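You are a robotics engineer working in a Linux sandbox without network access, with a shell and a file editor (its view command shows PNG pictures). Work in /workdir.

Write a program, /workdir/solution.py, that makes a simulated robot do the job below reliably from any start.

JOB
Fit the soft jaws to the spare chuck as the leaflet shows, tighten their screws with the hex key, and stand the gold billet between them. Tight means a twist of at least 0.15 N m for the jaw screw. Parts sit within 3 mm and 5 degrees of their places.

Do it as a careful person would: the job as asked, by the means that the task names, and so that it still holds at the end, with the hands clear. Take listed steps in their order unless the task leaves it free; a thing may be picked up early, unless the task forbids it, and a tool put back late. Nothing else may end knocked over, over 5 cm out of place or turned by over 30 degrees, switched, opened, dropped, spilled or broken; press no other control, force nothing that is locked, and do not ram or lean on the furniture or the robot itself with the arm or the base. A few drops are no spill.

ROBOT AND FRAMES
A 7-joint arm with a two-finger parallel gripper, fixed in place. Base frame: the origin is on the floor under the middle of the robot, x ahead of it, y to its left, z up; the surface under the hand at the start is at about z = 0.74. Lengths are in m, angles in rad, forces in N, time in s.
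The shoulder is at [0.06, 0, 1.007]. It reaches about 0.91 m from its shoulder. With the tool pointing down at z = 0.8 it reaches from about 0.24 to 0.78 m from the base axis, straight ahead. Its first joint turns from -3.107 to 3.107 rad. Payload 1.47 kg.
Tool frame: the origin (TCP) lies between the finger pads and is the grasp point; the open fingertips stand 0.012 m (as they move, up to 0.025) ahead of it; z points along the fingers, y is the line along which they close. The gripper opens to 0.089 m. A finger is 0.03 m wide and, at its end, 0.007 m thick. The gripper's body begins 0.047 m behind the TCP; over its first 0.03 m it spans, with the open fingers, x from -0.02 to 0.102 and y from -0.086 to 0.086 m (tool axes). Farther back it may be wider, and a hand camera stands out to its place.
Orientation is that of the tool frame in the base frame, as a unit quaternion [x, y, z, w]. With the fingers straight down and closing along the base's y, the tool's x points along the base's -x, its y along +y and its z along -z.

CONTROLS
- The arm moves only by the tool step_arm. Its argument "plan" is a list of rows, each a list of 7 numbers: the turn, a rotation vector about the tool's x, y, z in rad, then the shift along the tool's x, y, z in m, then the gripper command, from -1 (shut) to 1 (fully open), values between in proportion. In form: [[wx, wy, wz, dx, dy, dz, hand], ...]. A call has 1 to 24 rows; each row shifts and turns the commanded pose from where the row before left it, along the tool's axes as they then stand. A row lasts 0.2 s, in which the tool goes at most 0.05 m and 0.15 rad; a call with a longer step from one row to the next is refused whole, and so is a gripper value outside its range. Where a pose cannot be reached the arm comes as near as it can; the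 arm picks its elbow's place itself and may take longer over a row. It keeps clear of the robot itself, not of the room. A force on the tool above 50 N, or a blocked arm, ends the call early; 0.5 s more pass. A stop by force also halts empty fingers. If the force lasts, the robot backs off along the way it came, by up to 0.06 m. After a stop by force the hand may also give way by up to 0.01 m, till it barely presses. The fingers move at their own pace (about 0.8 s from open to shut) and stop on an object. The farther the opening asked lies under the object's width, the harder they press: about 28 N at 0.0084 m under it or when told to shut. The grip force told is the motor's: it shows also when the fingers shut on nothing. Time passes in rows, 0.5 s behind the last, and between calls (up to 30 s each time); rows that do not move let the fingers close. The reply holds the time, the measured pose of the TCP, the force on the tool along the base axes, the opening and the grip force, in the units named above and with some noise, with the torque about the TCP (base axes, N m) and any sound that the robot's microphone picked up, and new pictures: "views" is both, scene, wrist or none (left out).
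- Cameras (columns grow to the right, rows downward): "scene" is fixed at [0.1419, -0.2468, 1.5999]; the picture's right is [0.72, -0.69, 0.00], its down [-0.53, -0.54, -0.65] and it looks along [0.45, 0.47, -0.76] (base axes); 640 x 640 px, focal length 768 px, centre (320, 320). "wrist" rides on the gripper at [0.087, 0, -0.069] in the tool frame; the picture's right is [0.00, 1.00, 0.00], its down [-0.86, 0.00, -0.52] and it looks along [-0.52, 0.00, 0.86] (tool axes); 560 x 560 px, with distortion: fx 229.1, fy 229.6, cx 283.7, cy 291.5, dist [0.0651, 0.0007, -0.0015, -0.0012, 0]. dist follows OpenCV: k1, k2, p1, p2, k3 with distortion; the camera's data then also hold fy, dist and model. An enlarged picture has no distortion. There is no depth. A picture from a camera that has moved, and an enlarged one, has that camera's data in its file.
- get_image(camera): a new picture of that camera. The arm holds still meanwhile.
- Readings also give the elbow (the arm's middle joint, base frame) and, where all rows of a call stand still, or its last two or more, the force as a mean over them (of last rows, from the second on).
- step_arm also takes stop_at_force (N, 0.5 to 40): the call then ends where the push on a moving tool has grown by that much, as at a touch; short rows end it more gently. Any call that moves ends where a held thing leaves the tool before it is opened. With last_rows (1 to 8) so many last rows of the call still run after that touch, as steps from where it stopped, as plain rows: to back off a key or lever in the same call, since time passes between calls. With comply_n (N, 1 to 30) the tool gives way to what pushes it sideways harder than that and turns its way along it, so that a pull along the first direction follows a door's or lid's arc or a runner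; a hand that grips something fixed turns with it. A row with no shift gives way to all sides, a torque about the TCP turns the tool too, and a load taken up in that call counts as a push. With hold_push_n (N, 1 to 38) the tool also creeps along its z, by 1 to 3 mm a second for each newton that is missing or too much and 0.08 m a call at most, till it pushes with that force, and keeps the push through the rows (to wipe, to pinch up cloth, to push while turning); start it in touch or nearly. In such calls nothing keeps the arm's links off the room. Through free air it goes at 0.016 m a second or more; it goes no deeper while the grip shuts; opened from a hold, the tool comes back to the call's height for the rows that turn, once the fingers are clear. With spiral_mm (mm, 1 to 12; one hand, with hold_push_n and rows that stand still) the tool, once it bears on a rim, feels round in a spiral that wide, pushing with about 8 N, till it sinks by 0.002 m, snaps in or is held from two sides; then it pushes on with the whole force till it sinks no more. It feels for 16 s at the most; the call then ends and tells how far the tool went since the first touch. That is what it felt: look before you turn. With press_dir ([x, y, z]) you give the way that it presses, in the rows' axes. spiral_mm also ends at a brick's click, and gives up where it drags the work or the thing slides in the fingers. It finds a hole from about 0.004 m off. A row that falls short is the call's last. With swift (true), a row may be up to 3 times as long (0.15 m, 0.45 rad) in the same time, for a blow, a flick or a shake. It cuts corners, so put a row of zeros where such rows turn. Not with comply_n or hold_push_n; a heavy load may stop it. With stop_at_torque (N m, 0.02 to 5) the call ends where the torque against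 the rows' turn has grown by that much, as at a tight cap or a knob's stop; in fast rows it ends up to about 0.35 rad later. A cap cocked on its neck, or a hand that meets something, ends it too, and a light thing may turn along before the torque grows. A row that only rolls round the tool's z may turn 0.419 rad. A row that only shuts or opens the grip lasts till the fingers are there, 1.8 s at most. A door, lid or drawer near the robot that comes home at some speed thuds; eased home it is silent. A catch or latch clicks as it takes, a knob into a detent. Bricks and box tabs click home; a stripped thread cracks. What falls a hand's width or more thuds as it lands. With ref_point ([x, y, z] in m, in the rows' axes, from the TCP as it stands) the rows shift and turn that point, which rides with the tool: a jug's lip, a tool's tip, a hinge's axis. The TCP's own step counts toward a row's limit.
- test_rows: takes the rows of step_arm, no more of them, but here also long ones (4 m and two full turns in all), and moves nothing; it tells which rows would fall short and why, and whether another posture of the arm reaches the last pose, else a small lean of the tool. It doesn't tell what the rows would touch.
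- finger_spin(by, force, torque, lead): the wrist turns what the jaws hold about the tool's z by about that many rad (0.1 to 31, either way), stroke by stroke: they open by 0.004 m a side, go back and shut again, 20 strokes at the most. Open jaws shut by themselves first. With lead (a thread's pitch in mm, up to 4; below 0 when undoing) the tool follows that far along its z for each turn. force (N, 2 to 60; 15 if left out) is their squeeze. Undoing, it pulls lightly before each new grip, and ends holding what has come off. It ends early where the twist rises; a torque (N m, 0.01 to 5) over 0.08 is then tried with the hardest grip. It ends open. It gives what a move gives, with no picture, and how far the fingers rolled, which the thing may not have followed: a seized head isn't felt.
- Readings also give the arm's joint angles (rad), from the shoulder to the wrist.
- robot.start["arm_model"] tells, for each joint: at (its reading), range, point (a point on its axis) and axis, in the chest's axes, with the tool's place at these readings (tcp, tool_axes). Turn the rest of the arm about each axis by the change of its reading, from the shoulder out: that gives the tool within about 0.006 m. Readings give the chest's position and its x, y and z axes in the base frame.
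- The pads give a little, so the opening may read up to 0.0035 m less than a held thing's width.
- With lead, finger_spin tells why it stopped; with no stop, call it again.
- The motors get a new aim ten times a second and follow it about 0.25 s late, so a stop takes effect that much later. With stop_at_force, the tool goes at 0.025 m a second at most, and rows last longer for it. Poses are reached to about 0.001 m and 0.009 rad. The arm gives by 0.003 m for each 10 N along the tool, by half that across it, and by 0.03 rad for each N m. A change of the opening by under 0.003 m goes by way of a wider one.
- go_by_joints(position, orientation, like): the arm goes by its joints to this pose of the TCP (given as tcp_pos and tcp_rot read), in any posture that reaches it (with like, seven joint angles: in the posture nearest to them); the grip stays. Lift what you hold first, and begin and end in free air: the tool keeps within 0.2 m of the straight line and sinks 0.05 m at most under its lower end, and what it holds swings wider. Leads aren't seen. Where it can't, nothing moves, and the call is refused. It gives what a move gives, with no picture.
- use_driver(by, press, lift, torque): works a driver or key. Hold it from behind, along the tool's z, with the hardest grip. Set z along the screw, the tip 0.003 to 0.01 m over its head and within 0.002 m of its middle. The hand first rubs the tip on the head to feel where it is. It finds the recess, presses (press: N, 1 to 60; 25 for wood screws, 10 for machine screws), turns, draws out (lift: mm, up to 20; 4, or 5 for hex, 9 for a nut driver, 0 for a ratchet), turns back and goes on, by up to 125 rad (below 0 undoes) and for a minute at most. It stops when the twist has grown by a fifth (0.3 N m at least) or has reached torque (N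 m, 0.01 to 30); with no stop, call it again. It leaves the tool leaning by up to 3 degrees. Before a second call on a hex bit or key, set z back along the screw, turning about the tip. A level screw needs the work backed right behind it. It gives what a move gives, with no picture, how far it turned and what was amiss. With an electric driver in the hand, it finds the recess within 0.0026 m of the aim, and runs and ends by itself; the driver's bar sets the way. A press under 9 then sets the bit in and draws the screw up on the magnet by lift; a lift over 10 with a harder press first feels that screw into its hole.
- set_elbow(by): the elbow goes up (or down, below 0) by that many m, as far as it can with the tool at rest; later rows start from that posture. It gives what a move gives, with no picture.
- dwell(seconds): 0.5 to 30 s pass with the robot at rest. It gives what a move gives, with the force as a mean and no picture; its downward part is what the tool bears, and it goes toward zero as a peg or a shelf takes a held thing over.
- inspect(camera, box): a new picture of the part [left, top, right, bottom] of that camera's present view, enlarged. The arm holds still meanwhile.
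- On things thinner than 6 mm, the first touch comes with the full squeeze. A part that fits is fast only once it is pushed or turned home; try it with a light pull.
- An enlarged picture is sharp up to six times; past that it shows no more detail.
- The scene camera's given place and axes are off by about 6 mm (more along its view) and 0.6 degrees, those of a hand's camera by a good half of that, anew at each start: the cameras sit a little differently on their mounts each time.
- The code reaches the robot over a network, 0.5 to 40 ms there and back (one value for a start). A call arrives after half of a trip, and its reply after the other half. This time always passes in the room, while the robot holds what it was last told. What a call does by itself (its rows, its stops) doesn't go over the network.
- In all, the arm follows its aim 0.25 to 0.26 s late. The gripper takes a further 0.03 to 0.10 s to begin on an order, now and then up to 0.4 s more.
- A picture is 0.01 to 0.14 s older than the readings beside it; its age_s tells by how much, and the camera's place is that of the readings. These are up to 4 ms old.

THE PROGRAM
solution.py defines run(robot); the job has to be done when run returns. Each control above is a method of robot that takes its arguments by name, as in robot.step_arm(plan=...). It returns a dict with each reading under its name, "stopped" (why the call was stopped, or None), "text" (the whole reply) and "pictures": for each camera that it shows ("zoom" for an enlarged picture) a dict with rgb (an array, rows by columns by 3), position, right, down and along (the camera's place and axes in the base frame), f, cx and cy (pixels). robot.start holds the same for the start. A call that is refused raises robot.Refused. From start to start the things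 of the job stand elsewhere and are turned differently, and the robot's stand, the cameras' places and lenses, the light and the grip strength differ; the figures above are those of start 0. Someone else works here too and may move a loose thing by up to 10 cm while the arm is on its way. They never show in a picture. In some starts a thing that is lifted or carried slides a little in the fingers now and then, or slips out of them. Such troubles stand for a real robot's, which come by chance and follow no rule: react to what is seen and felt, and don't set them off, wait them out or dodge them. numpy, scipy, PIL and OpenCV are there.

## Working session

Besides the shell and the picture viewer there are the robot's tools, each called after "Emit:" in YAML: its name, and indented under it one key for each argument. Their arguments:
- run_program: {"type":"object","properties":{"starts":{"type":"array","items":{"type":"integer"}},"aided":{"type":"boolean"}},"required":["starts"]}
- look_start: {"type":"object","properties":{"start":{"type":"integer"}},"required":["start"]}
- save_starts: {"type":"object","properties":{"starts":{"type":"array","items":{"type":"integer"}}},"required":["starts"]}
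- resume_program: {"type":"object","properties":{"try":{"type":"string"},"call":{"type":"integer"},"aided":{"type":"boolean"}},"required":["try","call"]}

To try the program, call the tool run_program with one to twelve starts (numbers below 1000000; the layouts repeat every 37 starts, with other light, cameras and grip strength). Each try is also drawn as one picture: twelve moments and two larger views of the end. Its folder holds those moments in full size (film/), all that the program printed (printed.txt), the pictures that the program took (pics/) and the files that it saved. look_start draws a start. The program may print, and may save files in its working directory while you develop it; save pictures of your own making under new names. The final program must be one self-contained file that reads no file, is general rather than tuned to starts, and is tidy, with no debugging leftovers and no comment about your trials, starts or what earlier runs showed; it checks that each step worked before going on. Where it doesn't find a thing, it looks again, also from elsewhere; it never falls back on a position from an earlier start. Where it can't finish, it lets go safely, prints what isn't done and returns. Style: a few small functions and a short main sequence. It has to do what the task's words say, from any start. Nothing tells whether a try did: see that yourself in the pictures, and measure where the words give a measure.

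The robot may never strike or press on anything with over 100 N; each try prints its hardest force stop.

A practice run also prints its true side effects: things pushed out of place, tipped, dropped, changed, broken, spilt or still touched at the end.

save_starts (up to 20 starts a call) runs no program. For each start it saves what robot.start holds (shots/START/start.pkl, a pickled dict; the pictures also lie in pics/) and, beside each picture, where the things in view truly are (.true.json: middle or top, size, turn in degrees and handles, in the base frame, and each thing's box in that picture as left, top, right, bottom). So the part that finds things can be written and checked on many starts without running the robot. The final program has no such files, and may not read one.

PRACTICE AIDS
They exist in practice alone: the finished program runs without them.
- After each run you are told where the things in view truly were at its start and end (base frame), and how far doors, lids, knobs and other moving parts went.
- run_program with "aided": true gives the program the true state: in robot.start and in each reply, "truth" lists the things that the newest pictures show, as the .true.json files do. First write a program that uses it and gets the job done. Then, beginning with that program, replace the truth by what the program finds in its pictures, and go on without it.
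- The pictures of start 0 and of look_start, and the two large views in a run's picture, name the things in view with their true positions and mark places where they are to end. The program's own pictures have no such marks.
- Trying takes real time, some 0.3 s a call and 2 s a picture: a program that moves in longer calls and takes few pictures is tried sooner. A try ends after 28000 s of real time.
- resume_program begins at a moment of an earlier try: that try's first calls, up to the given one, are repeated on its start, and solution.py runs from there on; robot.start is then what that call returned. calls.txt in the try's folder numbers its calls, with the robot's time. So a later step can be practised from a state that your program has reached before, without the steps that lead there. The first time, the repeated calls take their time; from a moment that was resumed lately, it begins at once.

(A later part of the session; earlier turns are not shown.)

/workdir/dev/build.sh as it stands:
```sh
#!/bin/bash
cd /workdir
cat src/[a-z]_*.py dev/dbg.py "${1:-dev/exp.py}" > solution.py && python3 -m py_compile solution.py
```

```bash
cd /workdir/dev; python3 -m cProfile -s tottime tspot.py 030_start6:sof 2>&1 | head -24 | cut -c1-150
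```

```text
0_start6 73 soft jaw [ -9. 177. -51.] rank 0 of 13 [  1. 541. 508. 310.] 36s
0_start6 118 soft jaw [ 124. -258.  -51.] rank 0 of 12 [  1. 100.  76. 239.] 35s
         8422763 function calls (8369769 primitive calls) in 79.489 seconds

   Ordered by: internal time

   ncalls  tottime  percall  cumtime  percall filename:lineno(function)
    79427    9.100    0.000    9.131    0.000 c_vision.py:14(project)
    86203    7.197    0.000    7.893    0.000 a_geometry.py:45(carry)
    69178    6.117    0.000    6.117    0.000 {remap}
    35018    5.475    0.000   13.372    0.000 c_vision.py:46(rim)
    68942    3.889    0.000    3.892    0.000 c_vision.py:29(tint)
    14596    3.787    0.000   56.390    0.004 c_vision.py:122(standing_out)
    19484    3.541    0.000    7.847    0.000 d_things.py:84(shapes)
    48898    3.384    0.000   20.073    0.000 c_vision.py:61(outlines)
   327531    3.208    0.000    3.208    0.000 {method 'reduce' of 'numpy.ufunc' objects}
70036/35018    2.047    0.000    2.865    0.000 numeric.py:1219(roll)
    34434    1.815    0.000    4.136    0.000 _type_check_impl.py:373(nan_to_num)
    49683    1.160    0.000    2.576    0.000 _methods.py:117(_mean)
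    35018    1.007    0.000    1.007    0.000 {convexHull}
    69178    0.918    0.000    7.603    0.000 c_vision.py:40(sample)
    43915    0.861    0.000    2.895    0.000 a_geometry.py:26(frame)
       72    0.847    0.012    0.847    0.012 {GaussianBlur}
       72    0.838    0.012    0.838    0.012 {imdecode}
```

```bash
cd /workdir; dev/build.sh tmp/x.py
```

```text
(no output)
```

Emit:
run_program:
  starts: [12,13,14,15,16,18,19,20]
  aided: true

```text
start 12: the program ran to its end; ended at 947 s after 574 calls; force stops 0; side effects: none; picture: runs/032_start12/film.png
truly, at the start (base frame, m): brass drive key middle [0.506, 0.426, 0.749], turned -36.0 degrees; soft jaw middle [0.635, 0.38, 0.755], turned 26.0 degrees; brass drive key middle [0.494, 0.465, 0.749], turned -123.0 degrees; soft jaw middle [0.628, 0.465, 0.755], turned -11.0 degrees; brass drive key middle [0.458, 0.513, 0.749], turned 38.0 degrees; soft jaw middle [0.651, 0.576, 0.755], turned 23.0 degrees; anodized setting billet middle [0.722, -0.002, 0.77], turned 87.0 degrees; jaw screw middle [0.461, 0.037, 0.767], turned -108.0 degrees; jaw screw middle [0.447, -0.007, 0.767], turned -108.0 degrees; jaw screw middle [0.433, -0.05, 0.767], turned -108.0 degrees
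truly, at the end (base frame, m): brass drive key middle [0.412, 0.481, 0.749], turned 55.0 degrees; soft jaw middle [0.59, -0.008, 0.755], turned 165.0 degrees; brass drive key middle [0.494, 0.465, 0.749], turned -123.0 degrees; soft jaw middle [0.628, 0.465, 0.755], turned -11.0 degrees; brass drive key middle [0.458, 0.513, 0.749], turned 38.0 degrees; soft jaw middle [0.651, 0.576, 0.755], turned 23.0 degrees; anodized setting billet middle [0.722, -0.002, 0.77], turned 87.0 degrees; leaflet middle [0.815, 0.266, 0.873], turned -91.0 degrees
key:ok(73c 186s) key:ok(69c 148s) soft jaw:ok(81c 297s) soft jaw:ok(112c 388s) key:ok(97c 189s)

start 13: the program ran to its end; ended at 831 s after 466 calls; force stops 0; side effects: none; picture: runs/032_start13/film.png
truly, at the start (base frame, m): brass drive key middle [0.535, 0.339, 0.749], turned -6.0 degrees; soft jaw middle [0.678, 0.353, 0.755], turned 11.0 degrees; brass drive key middle [0.607, 0.391, 0.749], turned -32.0 degrees; soft jaw middle [0.695, 0.423, 0.755], turned -13.0 degrees; brass drive key middle [0.487, 0.357, 0.749], turned 28.0 degrees; soft jaw middle [0.616, 0.527, 0.755], turned -27.0 degrees; anodized setting billet middle [0.691, -0.003, 0.77], turned -53.0 degrees; jaw screw middle [0.526, 0.022, 0.767], turned -115.0 degrees; jaw screw middle [0.506, -0.02, 0.767], turned -115.0 degrees; jaw screw middle [0.487, -0.062, 0.767], turned -115.0 degrees; screw rack middle [0.506, -0.02, 0.754], turned -115.0 degrees; red-handled hex key middle [0.688, -0.112, 0.804], turned -75.0 degrees
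truly, at the end (base frame, m): brass drive key middle [0.535, 0.339, 0.749], turned -6.0 degrees; soft jaw middle [0.738, 0.365, 0.755], turned -73.0 degrees; brass drive key middle [0.607, 0.391, 0.749], turned -32.0 degrees; soft jaw middle [0.696, 0.438, 0.755], turned 20.0 degrees; brass drive key middle [0.496, 0.452, 0.749], turned 61.0 degrees; soft jaw middle [0.616, 0.527, 0.755], turned -27.0 degrees; anodized setting billet middle [0.691, -0.003, 0.77], turned -53.0 degrees; leaflet middle [0.908, 0.277, 0.873], turned -104.0 degrees
key:ok(42c 113s) key:ok(75c 181s) soft jaw:ok(72c 405s) soft jaw:ok(50c 245s) key:ok(98c 209s)

start 14: the program ran to its end; ended at 917 s after 548 calls; force stops 0; side effects: none; picture: runs/032_start14/film.png
truly, at the start (base frame, m): brass drive key middle [0.481, -0.541, 0.749], turned -126.0 degrees; soft jaw middle [0.42, -0.632, 0.755], turned 71.0 degrees; brass drive key middle [0.388, -0.38, 0.749], turned -72.0 degrees; soft jaw middle [0.507, -0.615, 0.755], turned 6.0 degrees; brass drive key middle [0.565, -0.476, 0.749], turned -103.0 degrees; soft jaw middle [0.657, -0.603, 0.755], turned 128.0 degrees; anodized setting billet middle [0.044, -0.651, 0.77], turned -161.0 degrees; jaw screw middle [0.089, -0.46, 0.767], turned -164.0 degrees; jaw screw middle [0.045, -0.473, 0.767], turned -164.0 degrees; jaw screw middle [0.001, -0.485, 0.767], turned -164.0 degrees
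truly, at the end (base frame, m): brass drive key middle [0.481, -0.541, 0.749], turned -126.0 degrees; soft jaw middle [0.46, -0.379, 0.755], turned -171.0 degrees; brass drive key middle [0.591, -0.362, 0.749], turned -139.0 degrees; soft jaw middle [0.507, -0.615, 0.755], turned 6.0 degrees; brass drive key middle [0.565, -0.476, 0.749], turned -103.0 degrees; soft jaw middle [0.657, -0.603, 0.755], turned 128.0 degrees; anodized setting billet middle [0.044, -0.651, 0.77], turned -161.0 degrees; jaw screw middle [0.089, -0.46, 0.767], turned -164.0 degrees; jaw screw middle [0.045, -0.473, 0.767], turned -164.0 degrees; jaw screw middle [0.001, -0.485, 0.767], turned -164.0 degrees
key:ok(82c 184s) key:ok(42c 116s) soft jaw:ok(77c 323s) soft jaw:ok(42c 213s) key:ok(99c 208s) key:ok(68c 168s)

start 15: the program ran to its end; ended at 855 s after 481 calls; force stops 0; side effects: none; picture: runs/032_start15/film.png
truly, at the start (base frame, m): brass drive key middle [0.553, 0.144, 0.749], turned 93.0 degrees; soft jaw middle [0.688, 0.15, 0.755], turned 6.0 degrees; brass drive key middle [0.67, 0.205, 0.749], turned 35.0 degrees; soft jaw middle [0.732, 0.23, 0.755], turned 118.0 degrees; brass drive key middle [0.503, 0.165, 0.749], turned 40.0 degrees; soft jaw middle [0.618, 0.314, 0.755], turned 19.0 degrees; anodized setting billet middle [0.705, -0.197, 0.77], turned -98.0 degrees; jaw screw middle [0.532, -0.224, 0.767], turned -76.0 degrees; jaw screw middle [0.543, -0.269, 0.767], turned -76.0 degrees; jaw screw middle [0.554, -0.314, 0.767], turned -76.0 degrees; screw rack middle [0.543, -0.269, 0.754], turned -76.0 degrees
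truly, at the end (base frame, m): brass drive key middle [0.553, 0.144, 0.749], turned 93.0 degrees; soft jaw middle [0.691, 0.145, 0.755], turned 11.0 degrees; brass drive key middle [0.699, 0.085, 0.749], turned 8.0 degrees; soft jaw middle [0.732, 0.23, 0.755], turned 118.0 degrees; brass drive key middle [0.456, 0.273, 0.749], turned 49.0 degrees; soft jaw middle [0.604, 0.148, 0.755], turned 30.0 degrees; anodized setting billet middle [0.705, -0.197, 0.77], turned -98.0 degrees; jaw screw middle [0.532, -0.224, 0.767], turned -76.0 degrees; jaw screw middle [0.543, -0.269, 0.767], turned -76.0 degrees; jaw screw middle [0.554, -0.314, 0.767], turned -76.0 degrees; leaflet middle [0.894, -0.083, 0.873], turned -94.0 degrees; screw rack middle [0.543, -0.269, 0.754], turned -76.0 degrees
soft jaw:ok(89c 346s) soft jaw:ok(45c 231s) key:ok(42c 91s) key:ok(120c 308s) soft jaw:ok(45c 184s)

start 16: the program ran to its end; ended at 888 s after 504 calls; force stops 0; side effects: none; picture: runs/032_start16/film.png
truly, at the start (base frame, m): brass drive key middle [0.423, 0.084, 0.749], turned -32.0 degrees; soft jaw middle [0.615, 0.183, 0.755], turned 10.0 degrees; brass drive key middle [0.442, 0.174, 0.749], turned 35.0 degrees; soft jaw middle [0.706, 0.135, 0.755], turned 142.0 degrees; brass drive key middle [0.598, 0.257, 0.749], turned 45.0 degrees; soft jaw middle [0.695, 0.32, 0.755], turned -108.0 degrees; anodized setting billet middle [0.69, -0.225, 0.77], turned 78.0 degrees; jaw screw middle [0.446, -0.146, 0.767], turned -83.0 degrees; jaw screw middle [0.451, -0.191, 0.767], turned -83.0 degrees; jaw screw middle [0.457, -0.237, 0.767], turned -83.0 degrees; screw rack middle [0.451, -0.191, 0.754], turned -83.0 degrees; red-handled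 hex key middle [0.667, -0.333, 0.804], turned -126.0 degrees
truly, at the end (base frame, m): brass drive key middle [0.423, 0.084, 0.749], turned -32.0 degrees; soft jaw middle [0.615, 0.183, 0.755], turned 10.0 degrees; brass drive key middle [0.442, 0.174, 0.749], turned 35.0 degrees; soft jaw middle [0.706, 0.135, 0.755], turned 142.0 degrees; brass drive key middle [0.598, 0.257, 0.749], turned 45.0 degrees; soft jaw middle [0.695, 0.32, 0.755], turned -108.0 degrees; anodized setting billet middle [0.69, -0.225, 0.77], turned 78.0 degrees; jaw screw middle [0.442, -0.146, 0.767], turned 61.0 degrees; jaw screw middle [0.449, -0.191, 0.767], turned -82.0 degrees; jaw screw middle [0.456, -0.236, 0.767], turned -82.0 degrees; screw rack middle [0.449, -0.191, 0.754], turned -82.0 degrees; red-handled hex key middle [0.667, -0.333, 0.804], turned 54.0 degrees; key holder middle [0.667, -0.333, 0.76], turned -126.0 degrees
hex key:ok(119c 324s) hex key:ok(116c 307s) screw:ok(172c 533s)

start 18: the program ran to its end; ended at 1635 s after 1047 calls; force stops 0; side effects: none; picture: runs/032_start18/film.png
truly, at the start (base frame, m): brass drive key middle [0.552, 0.394, 0.749], turned 21.0 degrees; soft jaw middle [0.655, 0.41, 0.755], turned 96.0 degrees; brass drive key middle [0.439, 0.403, 0.749], turned 85.0 degrees; soft jaw middle [0.618, 0.489, 0.755], turned -14.0 degrees; brass drive key middle [0.502, 0.503, 0.749], turned -28.0 degrees; soft jaw middle [0.594, 0.571, 0.755], turned 0.0 degrees; anodized setting billet middle [0.636, 0.02, 0.77], turned 84.0 degrees; jaw screw middle [0.448, 0.127, 0.767], turned -55.0 degrees; jaw screw middle [0.474, 0.089, 0.767], turned -55.0 degrees; jaw screw middle [0.501, 0.052, 0.767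], turned -55.0 degrees; screw rack middle [0.474, 0.089, 0.754], turned -55.0 degrees
truly, at the end (base frame, m): brass drive key middle [0.547, 0.397, 0.749], turned 29.0 degrees; soft jaw middle [0.405, 0.323, 0.755], turned -122.0 degrees; brass drive key middle [0.41, 0.459, 0.751], turned -115.0 degrees; soft jaw middle [0.618, 0.489, 0.755], turned -14.0 degrees; brass drive key middle [0.502, 0.503, 0.749], turned -28.0 degrees; soft jaw middle [0.594, 0.571, 0.755], turned 0.0 degrees; anodized setting billet middle [0.636, 0.02, 0.77], turned 84.0 degrees; jaw screw middle [0.448, 0.127, 0.767], turned -55.0 degrees; jaw screw middle [0.474, 0.089, 0.767], turned -55.0 degrees; jaw screw middle [0.501, 0.052, 0.767], turned -55.0 degrees; screw rack middle [0.474, 0.089, 0.754], turned -55.0 degrees; red-handled hex key middle [0.714, -0.042, 0.804], turned -90.0 degrees; key holder middle [0.714, -0.042, 0.76], turned -90.0 degrees
key:ok(50c 111s) key:ok(76c 184s) soft jaw:ok(55c 259s) soft jaw:ok(97c 327s) key:FAIL(640c 1103s)

start 19: the program ran to its end; ended at 1061 s after 609 calls; force stops 0; side effects: none; picture: runs/032_start19/film.png
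truly, at the start (base frame, m): brass drive key middle [0.497, 0.419, 0.749], turned 177.0 degrees; soft jaw middle [0.63, 0.399, 0.755], turned 10.0 degrees; brass drive key middle [0.632, 0.483, 0.749], turned -37.0 degrees; soft jaw middle [0.723, 0.398, 0.755], turned -39.0 degrees; brass drive key middle [0.481, 0.493, 0.749], turned 13.0 degrees; soft jaw middle [0.745, 0.471, 0.755], turned -3.0 degrees; anodized setting billet middle [0.723, 0.04, 0.77], turned -90.0 degrees; jaw screw middle [0.622, 0.026, 0.767], turned -111.0 degrees; jaw screw middle [0.606, -0.017, 0.767], turned -111.0 degrees; jaw screw middle [0.59, -0.06, 0.767], turned -111.0 degrees; screw rack middle [0.606, -0.017, 0.754], turned -111.0 degrees; red-handled hex key middle [0.737, -0.074, 0.804], turned -129.0 degrees; key holder middle [0.737, -0.074, 0.76], turned -129.0 degrees
truly, at the end (base frame, m): brass drive key middle [0.497, 0.419, 0.749], turned 177.0 degrees; soft jaw middle [0.63, 0.399, 0.755], turned 10.0 degrees; brass drive key middle [0.632, 0.483, 0.749], turned -37.0 degrees; soft jaw middle [0.723, 0.398, 0.755], turned -39.0 degrees; brass drive key middle [0.481, 0.493, 0.749], turned 13.0 degrees; soft jaw middle [0.745, 0.471, 0.755], turned -3.0 degrees; anodized setting billet middle [0.723, 0.04, 0.77], turned -90.0 degrees; jaw screw middle [0.624, 0.009, 0.767], turned -107.0 degrees; jaw screw middle [0.611, -0.034, 0.767], turned -130.0 degrees; jaw screw middle [0.597, -0.079, 0.767], turned 14.0 degrees; screw rack middle [0.61, -0.035, 0.754], turned -107.0 degrees; red-handled hex key middle [0.734, -0.076, 0.804], turned 52.0 degrees; key holder middle [0.734, -0.076, 0.76], turned -129.0 degrees
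hex key:ok(82c 284s) hex key:ok(81c 214s) screw:ok(339c 869s)

start 20: the program ran to its end; ended at 2443 s after 944 calls; force stops 0; side effects: jaw key was pushed out of place; picture: runs/032_start20/film.png
truly, at the start (base frame, m): brass drive key middle [0.49, 0.337, 0.749], turned -134.0 degrees; soft jaw middle [0.639, 0.33, 0.755], turned 30.0 degrees; brass drive key middle [0.449, 0.398, 0.749], turned 132.0 degrees; soft jaw middle [0.627, 0.418, 0.755], turned -32.0 degrees; brass drive key middle [0.489, 0.394, 0.749], turned 118.0 degrees; soft jaw middle [0.719, 0.526, 0.755], turned 50.0 degrees; anodized setting billet middle [0.738, -0.037, 0.77], turned -114.0 degrees; jaw screw middle [0.647, 0.002, 0.767], turned -87.0 degrees; jaw screw middle [0.65, -0.044, 0.767], turned -87.0 degrees; jaw screw middle [0.652, -0.09, 0.767], turned -87.0 degrees
truly, at the end (base frame, m): brass drive key middle [0.49, 0.337, 0.749], turned -134.0 degrees; soft jaw middle [0.579, 0.17, 0.824], turned 166.0 degrees; brass drive key middle [0.449, 0.398, 0.749], turned 132.0 degrees; soft jaw middle [0.63, 0.426, 0.755], turned -25.0 degrees; soft jaw middle [0.719, 0.526, 0.755], turned 50.0 degrees; anodized setting billet middle [0.738, -0.037, 0.77], turned -114.0 degrees; jaw screw middle [0.647, 0.002, 0.767], turned -87.0 degrees; jaw screw middle [0.65, -0.044, 0.767], turned -87.0 degrees; jaw screw middle [0.652, -0.09, 0.767], turned -87.0 degrees; red-handled hex key middle [0.509, -0.208, 0.804], turned -109.0 degrees; key holder middle [0.51, -0.209, 0.76], turned -58.0 degrees; screw rack middle [0.65, -0.044, 0.754], turned -87.0 degrees
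soft jaw:ok(117c 406s) soft jaw:FAIL(751c 2814s)
```

```bash
cd /workdir; ls; wc -l src/*.py dev/*.py; ls runs 2>/dev/null | tail -30; cat dev/lg2; cat dev/build.sh
```

```text
__pycache__
dev
pics
runs
shots
solution.py
src
start0
tmp
    81 src/a_geometry.py
   191 src/b_arm.py
   175 src/c_vision.py
   159 src/d_things.py
    80 src/f_find.py
   256 src/g_survey.py
   229 src/h_plan.py
   204 src/i_handle.py
   137 src/j_job.py
    53 dev/ba0.py
    71 dev/base0.py
   144 dev/base1.py
     3 dev/c1.py
    80 dev/dbg.py
    71 dev/drops.py
    25 dev/e1.py
    39 dev/e2.py
     8 dev/e3.py
     4 dev/ed.py
     0 dev/exp.py
    42 dev/exp1.py
    63 dev/inject.py
    49 dev/lib.py
    28 dev/meas.py
    45 dev/meas2.py
     6 dev/mk.py
     6 dev/prof.py
    13 dev/sheet.py
    12 dev/show.py
     6 dev/t.py
    24 dev/tex.py
    14 dev/tfall.py
    28 dev/thold.py
    45 dev/tplan.py
    19 dev/tspot.py
    18 dev/tsurvey.py
    16 dev/ttip.py
    12 dev/tway.py
   136 dev/vis0.py
  2592 total
026_start0
026_start1
026_start11
026_start17
027_start0
028_start17
028_start3
028_start4
028_start5
029_start11
029_start37
029_start54
029_start62
030_start10
030_start3
030_start4
030_start5
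030_start6
030_start7
030_start8
030_start9
031_start3
032_start12
032_start13
032_start14
032_start15
032_start16
032_start18
032_start19
032_start20
#!/bin/bash
/workdir/dev/lg $1 ${2:-0} ${3:-99999} 200 | grep -v "  lowered\|twist\|  head\|PROBE\|  tip\|went\|set_elbow" | grep -v " see .*share \(0.[6-9]\|1\)" | sed 's/; looking again//; s/  */ /g; s/ bend.*//; s/examine/ex/; s/\[ /[/g; s/\. / /g; s/\.\]/]/g' | cut -c1-${4:-150}
#!/bin/bash
cd /workdir
cat src/[a-z]_*.py dev/dbg.py "${1:-dev/exp.py}" > solution.py && python3 -m py_compile solution.py
```

```bash
cd /workdir; cat src/a_geometry.py src/b_arm.py
```

```text
"""Fit the soft jaws to the spare chuck, tighten their screws and stand the billet between them."""
from contextlib import suppress
from dataclasses import dataclass, replace
from functools import cached_property
from itertools import product

import cv2
import numpy as np
from numpy.linalg import inv, norm
from scipy.ndimage import gaussian_filter1d
from scipy.optimize import least_squares
from scipy.spatial import ConvexHull
from scipy.spatial.transform import Rotation


class Retry(Exception):
    """A step went wrong in a way that a fresh look may put right."""


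# ---------------------------------------------------------------- geometry

def turn(vector):
    return Rotation.from_rotvec(vector).as_matrix()


def frame(position=(0, 0, 0), axes=np.eye(3)):
    """A pose, or a stack of poses for a stack of positions."""
    pose = np.tile(np.eye(4), np.shape(position)[:-1] + (1, 1))
    pose[..., :3, :3], pose[..., :3, 3] = axes, position
    return pose


def upright(x=0.0, y=0.0, z=0.0, yaw=0.0):
    return frame([x, y, z], turn([0, 0, yaw]))


def screwed(shift=(0, 0, 0), rotation=(0, 0, 0)):
    return frame(shift, turn(rotation))


def raised(pose, height):
    return frame([0, 0, height]) @ pose


def carry(pose, points):
    """Points in a pose's frame, in the outer frame; for a stack of poses, a stack of them."""
    return np.asarray(points) @ np.swapaxes(pose[..., :3, :3], -1, -2) + (pose[:3, 3] if pose.ndim == 2 else pose[:, None, :3, 3])


def heading(pose):
    return np.arctan2(pose[1, 0], pose[0, 0])


def apart(a, b):
    """Distance and angle between two poses."""
    return norm(a[:3, 3] - b[:3, 3]), Rotation.from_matrix(a[:3, :3].T @ b[:3, :3]).magnitude()


def pointing_down(yaw, tilt=0.0):
    """Tool axes with the camera towards yaw; a positive tilt lifts the camera."""
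    return turn([0, 0, yaw]) @ np.diag([1.0, -1, -1]) @ turn([0, tilt, 0])


def rod(radius, z0, z1, x=0.0, count=32):
    a = np.arange(count) * 2 * np.pi / count
    return np.array([[x + radius * np.cos(t), radius * np.sin(t), z] for z in (z0, z1) for t in a])


def block(x0, x1, half, z0, z1, bevel=0.0):
    return np.array([[x + sx * bevel * (k != 0), sy * (half - bevel * (k != 1)), z + sz * bevel * (k != 2)]
                     for x, sx in ((x0, 1), (x1, -1)) for sy in (-1, 1) for z, sz in ((z0, 1), (z1, -1))
                     for k in range(3)])


def lattice(low, high, spacing):
    """Points on the faces of a box."""
    lines = [np.linspace(a, b, int(np.ceil(abs(b - a) / spacing)) + 1) for a, b in zip(low, high)]
    points = np.stack(np.meshgrid(*lines), -1).reshape(-1, 3)
    return points[((points == low) | (points == high)).any(1)]


# ---------------------------------------------------------------- the arm

SHOULDER = np.array([0.06, 0.0, 1.007])
REACH = 0.645
FLANGE = 0.2468
TWIST = 2.8
OPEN = 0.089


def fingertip(gap):
    """How far the fingertips stand ahead of the TCP at this opening."""
    return np.sqrt(0.055 ** 2 - (gap / 2 - 0.0085) ** 2) - 0.030


def to_polar(poses):
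    """Bearing, radius, height, twist and the two parts of the lean of tool poses, as seen from the shoulder."""
    x, y, z = (poses[:, :3, 3] - SHOULDER * [1, 1, 0]).T
    bearing = np.arctan2(y, x)
    axes = turn(np.outer(-bearing, [0, 0, 1])) @ poses[:, :3, :3]
    hinge = np.cross([0, 0, -1], axes[:, :, 2])
    lean = hinge / np.sinc(np.arccos(np.clip(-axes[:, 2, 2], -0.99, 1)) / np.pi)[:, None]
    level = turn(-lean) @ axes
    return np.c_[bearing, np.hypot(x, y), z, np.arctan2(level[:, 1, 0], level[:, 0, 0]), lean[:, :2]]


def from_polar(row):
    bearing, radius, z, twist, *lean = row
    return upright(*SHOULDER[:2], 0, bearing) @ frame([radius, 0, z], turn([*lean, 0]) @ pointing_down(twist))


def wrists(poses):
    """Where the arm's wrist is at these tool poses, as seen from the shoulder."""
    along = poses[:, :3, 2]
    flange = poses[:, :3, 3] - FLANGE * along - SHOULDER
    across = flange - along * (flange * along).sum(1, keepdims=True)
    return flange - 0.076 * across / norm(across, axis=1, keepdims=True)


def bends(poses):
    """How far the tool points under the line of the forearm. Near zero, small moves swing the joints widely."""
    wrist = wrists(poses)
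    span = norm(wrist, axis=1)
    slope = np.arcsin(wrist[:, 2] / span) - np.arccos(np.minimum((span ** 2 + 0.0347) / (0.7024 * span), 1)) - 0.2225
    outward = (poses[:, :2, 2] * wrist[:, :2]).sum(1) / norm(wrist[:, :2], axis=1)
    return slope - np.arctan2(poses[:, 2, 2], outward)


def reachable(poses):
    _, radius, _, twist, roll, _ = to_polar(poses).T
    return ((norm(wrists(poses), axis=1) < REACH) & (radius > 0.22) & (bends(poses) > 0.15)
            & (np.abs(twist) < TWIST - np.abs(roll) / 2))


def bearing_of(point):
    return np.arctan2(point[1] - SHOULDER[1], point[0] - SHOULDER[0])


def fingers(gap, shut):
    """Points on each finger as the hand closes from gap to shut."""
    y, tip = gap / 2, fingertip(shut)
    finger = np.r_[lattice((-0.015, y, tip - 0.012), (0.015, y + 0.007, tip), 0.0076),
                   lattice((-0.015, y, tip - 0.030), (0.015, y + 0.007, tip - 0.020), 0.015),
                   lattice((-0.011, y + 0.018, tip - 0.030), (0.011, y + 0.018, tip - 0.015), 0.011),
                   lattice((-0.018, y + 0.008, tip - 0.050), (0.018, y + 0.020, tip - 0.038), 0.018)]
    return [finger, finger * [1, -1, 1]]


def hand_shape(gap, shut):
    """Points on the whole hand, and how far each is to stay from other things."""
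    y = gap / 2
    knuckles = list(product((-0.008, 0.008), (-y - 0.042, -y - 0.03, y + 0.03, y + 0.042), [fingertip(shut) - 0.052]))
    pair = np.vstack([*fingers(gap, shut), knuckles])
    body = np.r_[lattice((-0.02, -y - 0.042, -0.077), (0.02, y + 0.042, -0.047), 0.03),
                 lattice((0.065, -0.025, -0.105), (0.108, 0.025, -0.047), 0.025),
                 lattice((-0.04, -0.065, -0.15), (0.04, 0.065, -0.08), 0.04),
                 lattice((-0.068, -0.03, -0.15), (-0.06, 0.03, -0.095), 0.03),
                 lattice((-0.045, -0.045, -0.24), (0.045, 0.045, -0.19), 0.05)]
    return np.r_[pair, body, [[0, 0, -FLANGE]]], np.r_[np.full(len(pair), 0.0019), np.full(len(body), 0.005), 0.115]


def line(start, end, step):
    """Poses along the straight way from start to end, one for each row."""
    distance, angle = apart(start, end)
    count = int(max(distance / step, angle / 0.1)) + 1
    rotation = Rotation.from_matrix(start[:3, :3].T @ end[:3, :3]).as_rotvec()
    return [frame(start[:3, 3] + s * (end - start)[:3, 3], start[:3, :3] @ turn(s * rotation))
            for s in np.arange(1, count + 1) / count]


def sweep(corners, pace=1.0):
    """Poses along a way round the shoulder through these polar corners, one for each row."""
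    path = []
    for a, b in zip(corners, corners[1:]):
        d = b - a
        length = norm([d[0] * max(a[1], b[1]), d[1], d[2]])
        count = int(max(length / 0.04, (abs(d[0]) + norm(d[3:])) / 0.125) / pace) + 1
        path += [from_polar(a + d * s / count) for s in range(1, count + 1)]


class Arm:
    """Keeps track of the measured pose, the commanded one from which the rows count, and the load in tool terms."""

    def __init__(self, robot):
        self.robot, self.hand, self.mount, self.load = robot, 1.0, np.eye(4), None
        self.note(robot.start)
        self.aim = self.pose
        self.lens = robot.start["pictures"]["wrist"]
        self.camera = inv(self.pose) @ View(self.lens).pose

    def note(self, reply):
        self.reply, self.gap, self.joints = reply, reply["finger_gap"], reply["joint angles"]
        self.pose = frame(reply["tcp_pos"], Rotation.from_quat(reply["tcp_rot"]).as_matrix())
        if self.hand > -1 or self.gap < 0.003:
            self.load = None

    def act(self, control, **arguments):
        """Call a control that leaves the tool at a place of its own choosing."""
        self.note(getattr(self.robot, control)(**arguments))
        self.aim = self.pose

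    def lift_elbow(self):
        """Bring the elbow back up if it has wandered to the side."""
        if abs(self.joints[2]) > 0.6:
            self.act("set_elbow", by=0.3)

    def askew(self):
        """Whether the joints have wandered far from the plain elbow-up posture."""
        return abs(self.joints[2]) > 1.0 or abs(self.joints[4]) > 2.0 or self.joints[5] < 0

    def polar(self):
        """The commanded pose in polar terms, with the twist on the side that the last joint is on."""
        row = to_polar(self.aim[None])[0]
        row[3] += 2 * np.pi * np.round((-self.joints[6] - row[3]) / (2 * np.pi))
        return row

    def follow(self, path, **limits):
        """Go through these poses; False if the arm was stopped or fell short."""
        for first in range(0, len(path), 24):
            rows = []
            for pose in path[first:first + 24]:
                step, self.aim = inv(self.aim) @ pose, pose
                rows.append([*Rotation.from_matrix(step[:3, :3]).as_rotvec().tolist(), *step[:3, 3].tolist(), self.hand])
            self.note(self.robot.step_arm(plan=rows, **limits))
            if self.reply["stopped"] or "out of reach" in self.reply["text"] or apart(self.pose, self.aim)[0] > 0.03:
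                self.aim = self.pose
                return False
        return True

    def move(self, pose, step=0.03, **limits):
        return self.follow(line(self.aim, pose, step), **limits)

    def settle(self, pose, within=0.0004):
        """Go to a pose and take out what the joints miss it by; False if the tool bears on something."""
        self.move(pose)
        for _ in range(12):
            if norm(self.reply["contact_force"]) > 7:
                return False
            miss = (pose - self.pose)[:3, 3]
            twist = Rotation.from_matrix(self.pose[:3, :3].T @ pose[:3, :3]).as_rotvec()
            if norm(miss * [1, 1, 0.5]) < within and norm(twist) < 0.01:
                break
            self.move(frame(0.7 * miss) @ self.aim @ screwed(rotation=0.5 * twist))
        return True

    def grip(self, gap):
        self.hand = float(np.clip(2 * gap / OPEN - 1, -1, 1))
        self.note(self.robot.step_arm(plan=[[0, 0, 0, 0, 0, 0, self.hand]]))

    def photograph(self, box):
        self.note(self.robot.dwell(seconds=0.5))
        return View(self.robot.inspect(camera="wrist", box=box)["pictures"]["zoom"], self.mount)

    def look_at(self, points, margin):
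        """An enlarged picture of these points and of a margin round them, blank where the fingers or the load are."""
        local = carry(inv(self.pose @ self.camera), points)
        pixels = local[:, :2] / local[:, 2:] * self.lens["f"] + [self.lens["cx"], self.lens["cy"]]
        edge = len(self.lens["rgb"]) - 1
        half = np.clip(np.ptp(pixels, axis=0).max() / 2 + margin * self.lens["f"] / local[:, 2].mean(), 46, edge / 2)
        middle = np.clip((pixels.min(0) + pixels.max(0)) / 2, half, edge - half)
        view = self.photograph([int(v) for v in (*(middle - half), *(middle + half))])
        cargo = [carry(self.load.pose, self.load.kind.parts[0][0])] if self.load else []
        for corners in fingers(self.gap, self.gap) + cargo:
            view.blank(carry(self.pose, corners))
        return view

    def viewpoint(self, point, axes, distance):
        """The tool pose from which the camera has this point ahead of the fingers, at this distance."""
        return frame(point - axes @ (self.camera[:3, 3] + distance * np.array([-0.22, 0, 0.975])), axes)
```

```bash
cd /workdir; cat src/c_vision.py src/d_things.py
```

```text
# ---------------------------------------------------------------- seeing

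class View:
    """A picture without distortion, and the camera that took it."""

    def __init__(self, picture, mount=np.eye(4)):
        self.rgb = cv2.GaussianBlur(picture["rgb"].astype(np.float32), (0, 0), 0.7)
        axes = np.stack([picture["right"], picture["down"], picture["along"]], 1)
        self.told = frame(picture["position"], Rotation.from_matrix(axes).as_matrix())
        self.pose = self.told @ mount
        self.focal, self.centre = picture["f"], np.array([picture["cx"], picture["cy"]])
        self.tints = {}

    def project(self, points):
        local = (np.asarray(points) - self.pose[:3, 3]) @ self.pose[:3, :3]
        return local[..., :2] / np.maximum(local[..., 2:], 0.001) * self.focal + self.centre

    def blank(self, corners):
        cv2.fillConvexPoly(self.rgb, cv2.convexHull(self.project(corners).astype(np.int32)), [np.nan] * 3)

    def point_at(self, pixel, z):
        ray = self.pose[:3, :3] @ [*(pixel - self.centre) / self.focal, 1]
        return self.pose[:3, 3] + ray * (z - self.pose[2, 3]) / ray[2]

    def grain(self, point):
        """Metres for each pixel at a point."""
        return max((point - self.pose[:3, 3]) @ self.pose[:3, 2], 0.02) / self.focal

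    def tint(self, name):
        """A picture of ratios, so that its steps depend neither on brightness nor on colour cast."""
        if name not in self.tints:
            r, g, b = np.log(self.rgb + 12).transpose(2, 0, 1)
            light = (r + g + b) / 3
            self.tints[name] = {"dark": -light, "either": light, "gold": g - b, "red": r - g,
                                "steel": b - r + light / 2, "pale": b - r,
                                "blue": np.maximum(b - r, -0.15), "wood": 2 * (2 * r - g - b)}[name]
        return self.tints[name]


def sample(image, pixels):
    pixels = (pixels - 0.5).astype(np.float32)
    return cv2.remap(image, pixels[..., 0], pixels[..., 1], cv2.INTER_LINEAR,
                     borderMode=cv2.BORDER_CONSTANT, borderValue=np.nan)


def rim(pixels, spacing):
    """Points along the hull of these pixels, as blends of them, and the outward normals there."""
    a = cv2.convexHull(pixels.astype(np.float32), returnPoints=False)[:, 0]
    b = np.roll(a, -1)
    length = norm(pixels[b] - pixels[a], axis=1) + 1e-9
    ends = np.cumsum(length)
    count = int(np.clip(ends[-1] / spacing, 16, 120))
    at = (np.arange(count) + 0.5) * ends[-1] / count
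    side = np.searchsorted(ends, at)
    share = ((ends[side] - at) / length[side])[:, None]
    unit = np.eye(len(pixels))
    normal = ((pixels[b] - pixels[a]) / length[:, None])[side] @ [[0, -1], [1, 0]]
    return share * unit[a[side]] + (1 - share) * unit[b[side]], normal


def outlines(view, shapes, spacing=5.0):
    """For each convex shape (corners, tint) the part of its rim that borders on none of the others."""
    pixels = [view.project(corners) for corners, _ in shapes]
    rims = [rim(p, spacing) for p in pixels]
    for k, (blend, normal) in enumerate(rims):
        free = np.ones(len(blend), bool)
        for j, (other, outward) in enumerate(rims):
            if j != k and "either" not in (shapes[k][1], shapes[j][1]):
                beyond = (blend @ pixels[k] + 1.5 * normal)[:, None] - other @ pixels[j]
                free &= (beyond * outward).sum(2).max(1) > 0
        if free.any():
            yield k, blend[free], normal[free]


def find_steps(view, tint, pixels, normal, reach):
    """Offset and strength of the sharpest step in a tint along each normal."""
    offsets = np.arange(-np.ceil(reach) - 3, np.ceil(reach) + 3.1, 0.5)
    tangent = normal @ [[0, 1], [-1, 0]]
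    profile = np.mean([sample(view.tint(tint), (pixels + t * tangent)[:, None] + offsets[:, None] * normal[:, None])
                       for t in (-1.5, 0, 1.5)], 0)
    slope = np.nan_to_num(-2 * gaussian_filter1d(profile, 1.5, axis=1, order=1, mode="nearest", truncate=3))
    slope = np.abs(slope) if tint == "either" else slope
    liking = np.exp(-0.5 * (offsets / reach) ** 2) * (np.abs(offsets) <= reach + 0.5)
    best = np.clip(np.argmax(slope * liking, 1), 1, len(offsets) - 2)
    before, peak, after = (slope[np.arange(len(best)), best + d] for d in (-1, 0, 1))
    shift = np.clip(0.5 * (after - before) / np.maximum(2 * peak - before - after, 1e-6), -1, 1)
    return offsets[best] + 0.5 * shift, peak


def fit(views, shapes_at, spread, reaches, mount_at=None):
    """The parameters that lay the outlines of shapes_at(x) on edges, and the share of those in view that finds one.

    The parameters start at zero and are expected within spread; mount_at(x) also lets the camera's mount vary.
    """
    spread = np.asarray(spread, float)

    def misses(x):
        for view in views if mount_at else ():
            view.pose = view.told @ mount_at(x)
        shapes = shapes_at(x)
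        return np.concatenate([((view.project(blend @ shapes[k][0]) - edge) * normal).sum(1) * grain
                               for view, k, blend, normal, edge, grain in edges])

    x = np.zeros(len(spread))
    for reach in reaches:
        shapes, edges, weights, slack, in_view = shapes_at(x), [], [], [], []
        for view in views:
            for k, blend, normal in outlines(view, shapes):
                corners, tint = shapes[k]
                grain, pixels = view.grain(corners.mean(0)), view.project(blend @ corners)
                offset, strength = find_steps(view, tint, pixels, normal, max(reach / grain, 1.5))
                edges.append((view, k, blend, normal, pixels + offset[:, None] * normal, grain))
                weights += list(np.clip((strength - 0.005) / 0.015, 0, 1))
                slack += [max(0.0005, grain)] * len(pixels)
                in_view += list(np.isfinite(sample(view.tint(tint), pixels[None])[0]))
        x = least_squares(lambda x: np.r_[misses(x) * weights, 0.0003 * x / spread], x, x_scale=spread,
                          loss="cauchy", f_scale=max(reach / 4, 0.00015), max_nfev=10).x
        share = np.mean((np.abs(misses(x)) < slack) * weights) / max(np.mean(in_view), 0.5)
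    return x, share


def standing_out(view, shapes, width, moves=np.eye(4)[None], unseen=0.0):
    """How well each bit of the shapes' outline stands out, from -1 to 1, after each of these small moves."""
    scores = []
    for k, blend, normal in outlines(view, shapes, 8.0):
        corners, tint = shapes[k]
        pixels = view.project(carry(moves, blend @ corners))
        across = normal * max(width / view.grain(corners.mean(0)), 1.3)
        step = sample(view.tint(tint), pixels - across) - sample(view.tint(tint), pixels + across)
        scores.append(np.nan_to_num(np.tanh((np.abs(step) if tint == "either" else step) / 0.2), nan=unseen))
    return np.hstack(scores)


def contrasts(views, thing, width=0.0015):
    return np.array([standing_out(view, thing.shapes(), width).mean() for view in views])


def search(views, candidates, span, width):
    """The candidate thing that stands out best when shifted by up to span."""
    steps = np.arange(-span, span + width / 2, width)
    shifts = np.array([[x, y, 0] for x in steps for y in steps])
    scores = np.array([sum(standing_out(view, thing.shapes(), width, frame(shifts), 0.4).mean(1) for view in views)
                       for thing in candidates])
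    best, shift = np.unravel_index(scores.argmax(), scores.shape)
    return candidates[best].moved(*shifts[shift])


def refine(views, thing, reaches=(0.002, 0.001, 0.0005)):
    """The thing shifted and turned on its support to match the views, and the share of its outline that does."""
    x, share = fit(views, lambda x: thing.moved(x[0], x[1], 0, x[2]).shapes(), [0.005, 0.005, 0.2], reaches)
    return thing.moved(x[0], x[1], 0, x[2]), share


def evidence(views, thing, width=0.0007, moves=np.eye(4)[None]):
    """How much more of a thing's outline stands out in these views than not, after each of these small moves."""
    shapes = thing.shapes()
    return sum((standing_out(view, shapes, width, moves, 0.25) - 0.35).sum(1) for view in views)


def tumble(views, things):
    """The best match in any pose, bred from these rough ones by ever smaller chance changes."""
    chance, size = np.random.default_rng(0), np.ptp(things[0].kind.corners, axis=0).max()
    for scale in np.geomspace(1, 0.08, 12):
        spread, width = scale * np.array([0.008] * 3 + [np.clip(0.02 / size, 0.25, 0.5)] * 3), max(0.003 * scale, 0.0007)
        for thing in things[:]:
            moves = thing.tips(chance.normal(0, spread, (200, 6)))
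            things = things + [Thing(thing.kind, move @ thing.pose) for move in moves[evidence(views, thing, width, moves).argsort()[-2:]]]
        things = sorted(things, key=lambda thing: -evidence(views, thing, width)[0])[:8]

    def tipped(change):
        return Thing(things[0].kind, things[0].tips(change[None])[0] @ things[0].pose)

    return tipped(fit(views, lambda x: tipped(x).shapes(), [0.003] * 3 + [0.1] * 3, (0.0015, 0.0007))[0])


# ---------------------------------------------------------------- the things of the job

NOMINAL_FACE = 0.806
# Heights over the chuck's face and distances from its middle.
TABLE, MASTER_TOP, KEY_FOOT, STEP, JAW_TOP = -0.066, 0.014, 0.006, 0.028, 0.044
SCREW_LOOSE, SCREW_HOME = 0.0123, 0.0045
HOLE, POCKET, COUNTERBORE = 0.040, 0.063, 0.008
HOLE_FLOOR, RACK_HOLES = 0.006, (-0.046, 0, 0.046)


@dataclass(frozen=True, eq=False)
class Kind:
    """A sort of thing: convex parts in its own frame (z up, origin at its foot), each with the tint that marks it."""
    name: str
    parts: list
    turns: int = 1            # how many turns about z look alike; 0 if it is round
    holds: tuple = ()         # the boxes that the pads can take it by: two corners, and the turns of the closing line
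    flips: bool = False       # whether its two ends look alike
    falls: tuple = ()         # turns that lay it on its other sides
    stand: object = None      # the kind of stand in whose hole it is kept
    holes: tuple = ()         # if it is such a stand, where along x its holes are

    @cached_property
    def corners(self):
        return np.vstack([corners for corners, _ in self.parts])

    @cached_property
    def skin(self):
        return np.vstack([lattice(corners.min(0), corners.max(0), 0.012) for corners, _ in self.parts])

    @cached_property
    def height(self):
        return self.corners[:, 2].max()

    @cached_property
    def hulls(self):
        return [ConvexHull(corners) if tint == "steel" else None for corners, tint in self.parts]


@dataclass(frozen=True, eq=False)
class Thing:
    kind: Kind
    pose: np.ndarray
    sunk: float = 0.0         # how deep its foot is in a hole
    wobbly: bool = False      # whether that hole lets it lean

    def corners(self):
        return carry(self.pose, self.kind.corners)

    def middle(self):
        corners = self.corners()
        return (corners.min(0) + corners.max(0)) / 2

    def stands_up(self):
        return self.pose[2, 2] > 0.98 or self.wobbly

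    def plain(self):
        """Of the frames in which the thing looks the same, the one nearest to upright; lying, its top faces the robot."""
        pose = self.pose
        if self.kind.flips and pose[:3, 2] @ (SHOULDER + [0, 0, 3] - pose[:3, 3]) < 0:
            pose = pose @ screwed([0, 0, self.kind.height], [np.pi, 0, 0])
        if not self.kind.turns:
            pose = pose @ upright(yaw=np.arctan2(-pose[2, 1], -pose[2, 0]))
        return replace(self, pose=pose)

    def moved(self, x, y, z=0.0, yaw=0.0):
        """The thing shifted and turned; of a wobbly one, only the top shifts."""
        if self.wobbly:
            height = 0.9 * self.kind.height
            return replace(self, pose=frame(self.pose[:3, 3], turn([-y / height, x / height, yaw]) @ self.pose[:3, :3]))
        pivot = self.middle()
        return replace(self, pose=upright(*pivot + [x, y, z], yaw) @ frame(-pivot) @ self.pose)

    def tips(self, changes):
        """The moves that shift and turn the thing so about the middle of its main part."""
        pivot = carry(self.pose, self.kind.parts[0][0].mean(0))
        return screwed(pivot + changes[:, :3], changes[:, 3:]) @ frame(-pivot)

    def solids(self):
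        for corners, _ in self.kind.parts:
            low, high = corners.min(0), corners.max(0)
            yield solid(self.pose @ frame((low + high) / 2), (high - low) / 2, rounded=self.kind.turns == 0)

    def shapes(self):
        """What a camera can make out. Bright steel mirrors the bench in all faces but the upper ones."""
        up = np.round(self.pose[2, :3] / np.abs(self.pose[2, :3]).max() * 0.501)
        shapes = []
        for (corners, tint), hull in zip(self.kind.parts, self.kind.hulls):
            if hull:
                corners = corners[np.unique(hull.simplices[hull.equations[:, :3] @ up > 0.75])]
            if len(corners) and (tint != "either" or (corners @ up).min() >= (self.kind.corners @ up).max()):
                shapes.append((carry(self.pose, np.maximum(corners, [-1, -1, self.sunk or -1])), tint))
        if self.kind is SCREW and self.sunk > RACK.height:
            shapes.append((carry(self.pose, rod(COUNTERBORE, self.sunk, self.sunk)), "dark"))
        return shapes


def solid(pose, half, rounded=False):
    """A box, or an upright cylinder, as an obstacle."""
    return inv(pose), np.array(half), half[0] * rounded


def distances(points, solids, slack=0.0):
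    """The distance of each point from each solid, zero inside; the solids count as wider by the slack."""
    into, half, radius = map(np.array, zip(*solids))
    half, radius = half + slack * norm(into[:, :3, :2], axis=2), radius + slack * (radius > 0)
    beyond = np.abs(np.tensordot(points, into[:, :3, :3], (-1, 2)) + into[:, :3, 3]) - half
    across = np.hypot(np.maximum(beyond[..., 0] + radius, 0), np.maximum(beyond[..., 1] + radius, 0)) - radius
    return np.hypot(np.maximum(across, 0), np.maximum(beyond[..., 2], 0))


def resting(kind, point, rotation=(0, 0, 0)):
    """A thing of this kind, turned so, that rests with its middle over a point; upright, it is in its stand."""
    thing = Thing(kind, screwed(rotation=rotation))
    if kind.stand and not any(rotation):
        return Thing(kind, frame(point + np.array([0, 0, HOLE_FLOOR])), kind.stand.height - HOLE_FLOOR)
    return thing.moved(*point - np.array([*thing.middle()[:2], thing.corners()[:, 2].min()]))


def threefold(corners, tint):
    return [(carry(upright(yaw=k * 2 * np.pi / 3), corners), tint) for k in range(3)]


NOSE = np.array([[x, side * y, z] for x, y in ((-0.027, 0.008), (-0.017, 0.0146)) for side in (-1, 1) for z in (0, 0.014)])
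CHUCK = Kind("chuck", threefold(block(0.0262, 0.0815, 0.014, 0, MASTER_TOP, 0.0008), "dark")
             + threefold(rod(0.0076, 0, 0, -0.058), "dark"), 3)
LEAFLET = Kind("leaflet", [(np.array([[x, y, x * 1.6] for x in (0, 0.08) for y in (-0.21, 0.21)]), "pale")])
RACK = Kind("screw rack", [(block(-0.07, 0.07, 0.025, 0, 0.028, 0.0015), "wood")]
            + [(rod(0.0044, 0.028, 0.028, x), "either") for x in RACK_HOLES], 2, holes=RACK_HOLES)
HOLDER = Kind("key holder", [(block(-0.032, 0.032, 0.032, 0, 0.040, 0.0015), "blue"),
                             (rod(0.0044, 0.040, 0.040), "either")], 4, holes=(0,))
QUARTER = np.pi / 2
ALONG_X, ALONG_Y = [(0, 0, QUARTER), (0, 0, -QUARTER)], [(0, 0, 0), (0, 0, np.pi)]
ALONG_Z, ALL_ROUND = [(QUARTER, 0, 0), (-QUARTER, 0, 0)], [(0, 0, k * np.pi / 6) for k in range(12)]
KEY = Kind("key", [(block(-0.011, 0.011, 0.006, 0, 0.018, 0.0014), "gold")], 2, flips=True,
           holds=[((-0.011, -0.006, 0.002), (0.011, 0.006, 0.018), ALONG_Y + ALONG_X),
                  ((-0.011, -0.006, 0), (0.011, 0.006, 0.018), ALONG_Z)],
           falls=((QUARTER, 0, 0), (0, QUARTER, 0)))
JAW = Kind("soft jaw", [(block(-0.0167, 0.0397, 0.0147, 0, 0.030), "steel"), (NOSE, "steel"),
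                        (rod(COUNTERBORE, 0.030, 0.030), "either"), (block(0.0115, 0.0345, 0.0065, 0, 0), "either")], 1,
           holds=[((-0.017, -0.015, 0.010), (0.040, 0.015, 0.030), ALONG_Y + ALONG_X),
                  ((-0.027, -0.008, 0), (0.040, 0.008, 0.014), ALONG_X),
                  ((-0.017, -0.015, 0), (0.040, 0.015, 0.030), ALONG_Z)],
           falls=((QUARTER, 0, 0), (-QUARTER, 0, 0), (np.pi, 0, 0), (0, QUARTER, 0)))
SCREW = Kind("screw", [(rod(0.0064, 0.035, 0.0428), "dark"), (rod(0.0039, 0, 0.035), "dark")], 0, stand=RACK,
             holds=[((-0.0065, -0.0065, 0.035), (0.0065, 0.0065, 0.043), ALL_ROUND)], falls=((0, 1.5, 0),))
HEX_KEY = Kind("hex key", [(block(-0.04, 0.04, 0.009, 0.097, 0.116, 0.003), "red"),
                           (rod(0.0035, 0, 0.097, count=6), "dark")], 2, stand=HOLDER,
               holds=[((-0.04, -0.009, 0.097), (0.04, 0.009, 0.116), ALONG_Y + ALONG_X),
                      ((-0.0033, -0.003, 0.060), (0.0033, 0.003, 0.085), ALONG_X)], falls=((QUARTER, 0, 0), (0, QUARTER, 0)))
SHAFT = Kind("hex key", HEX_KEY.parts[1:], 0)
BILLET = Kind("billet", [(np.r_[rod(0.022, 0.001, 0.059), rod(0.021, 0, 0.060)], "gold")], 0, flips=True,
              holds=[((-0.022, -0.022, 0.030), (0.022, 0.022, 0.060), ALL_ROUND)], falls=((0, QUARTER, 0),))
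STOCK = {HOLDER: 1, RACK: 1, HEX_KEY: 1, BILLET: 1, JAW: 3, KEY: 3, SCREW: 3}
# Distance from the chuck's middle, height of the foot, and how deep the thing engages there.
PLACES = {KEY: (POCKET, KEY_FOOT, 0.008), JAW: (HOLE, MASTER_TOP, 0.010),
          SCREW: (HOLE, SCREW_LOOSE, JAW_TOP - SCREW_LOOSE), BILLET: (0.0, STEP, JAW_TOP - STEP)}
```

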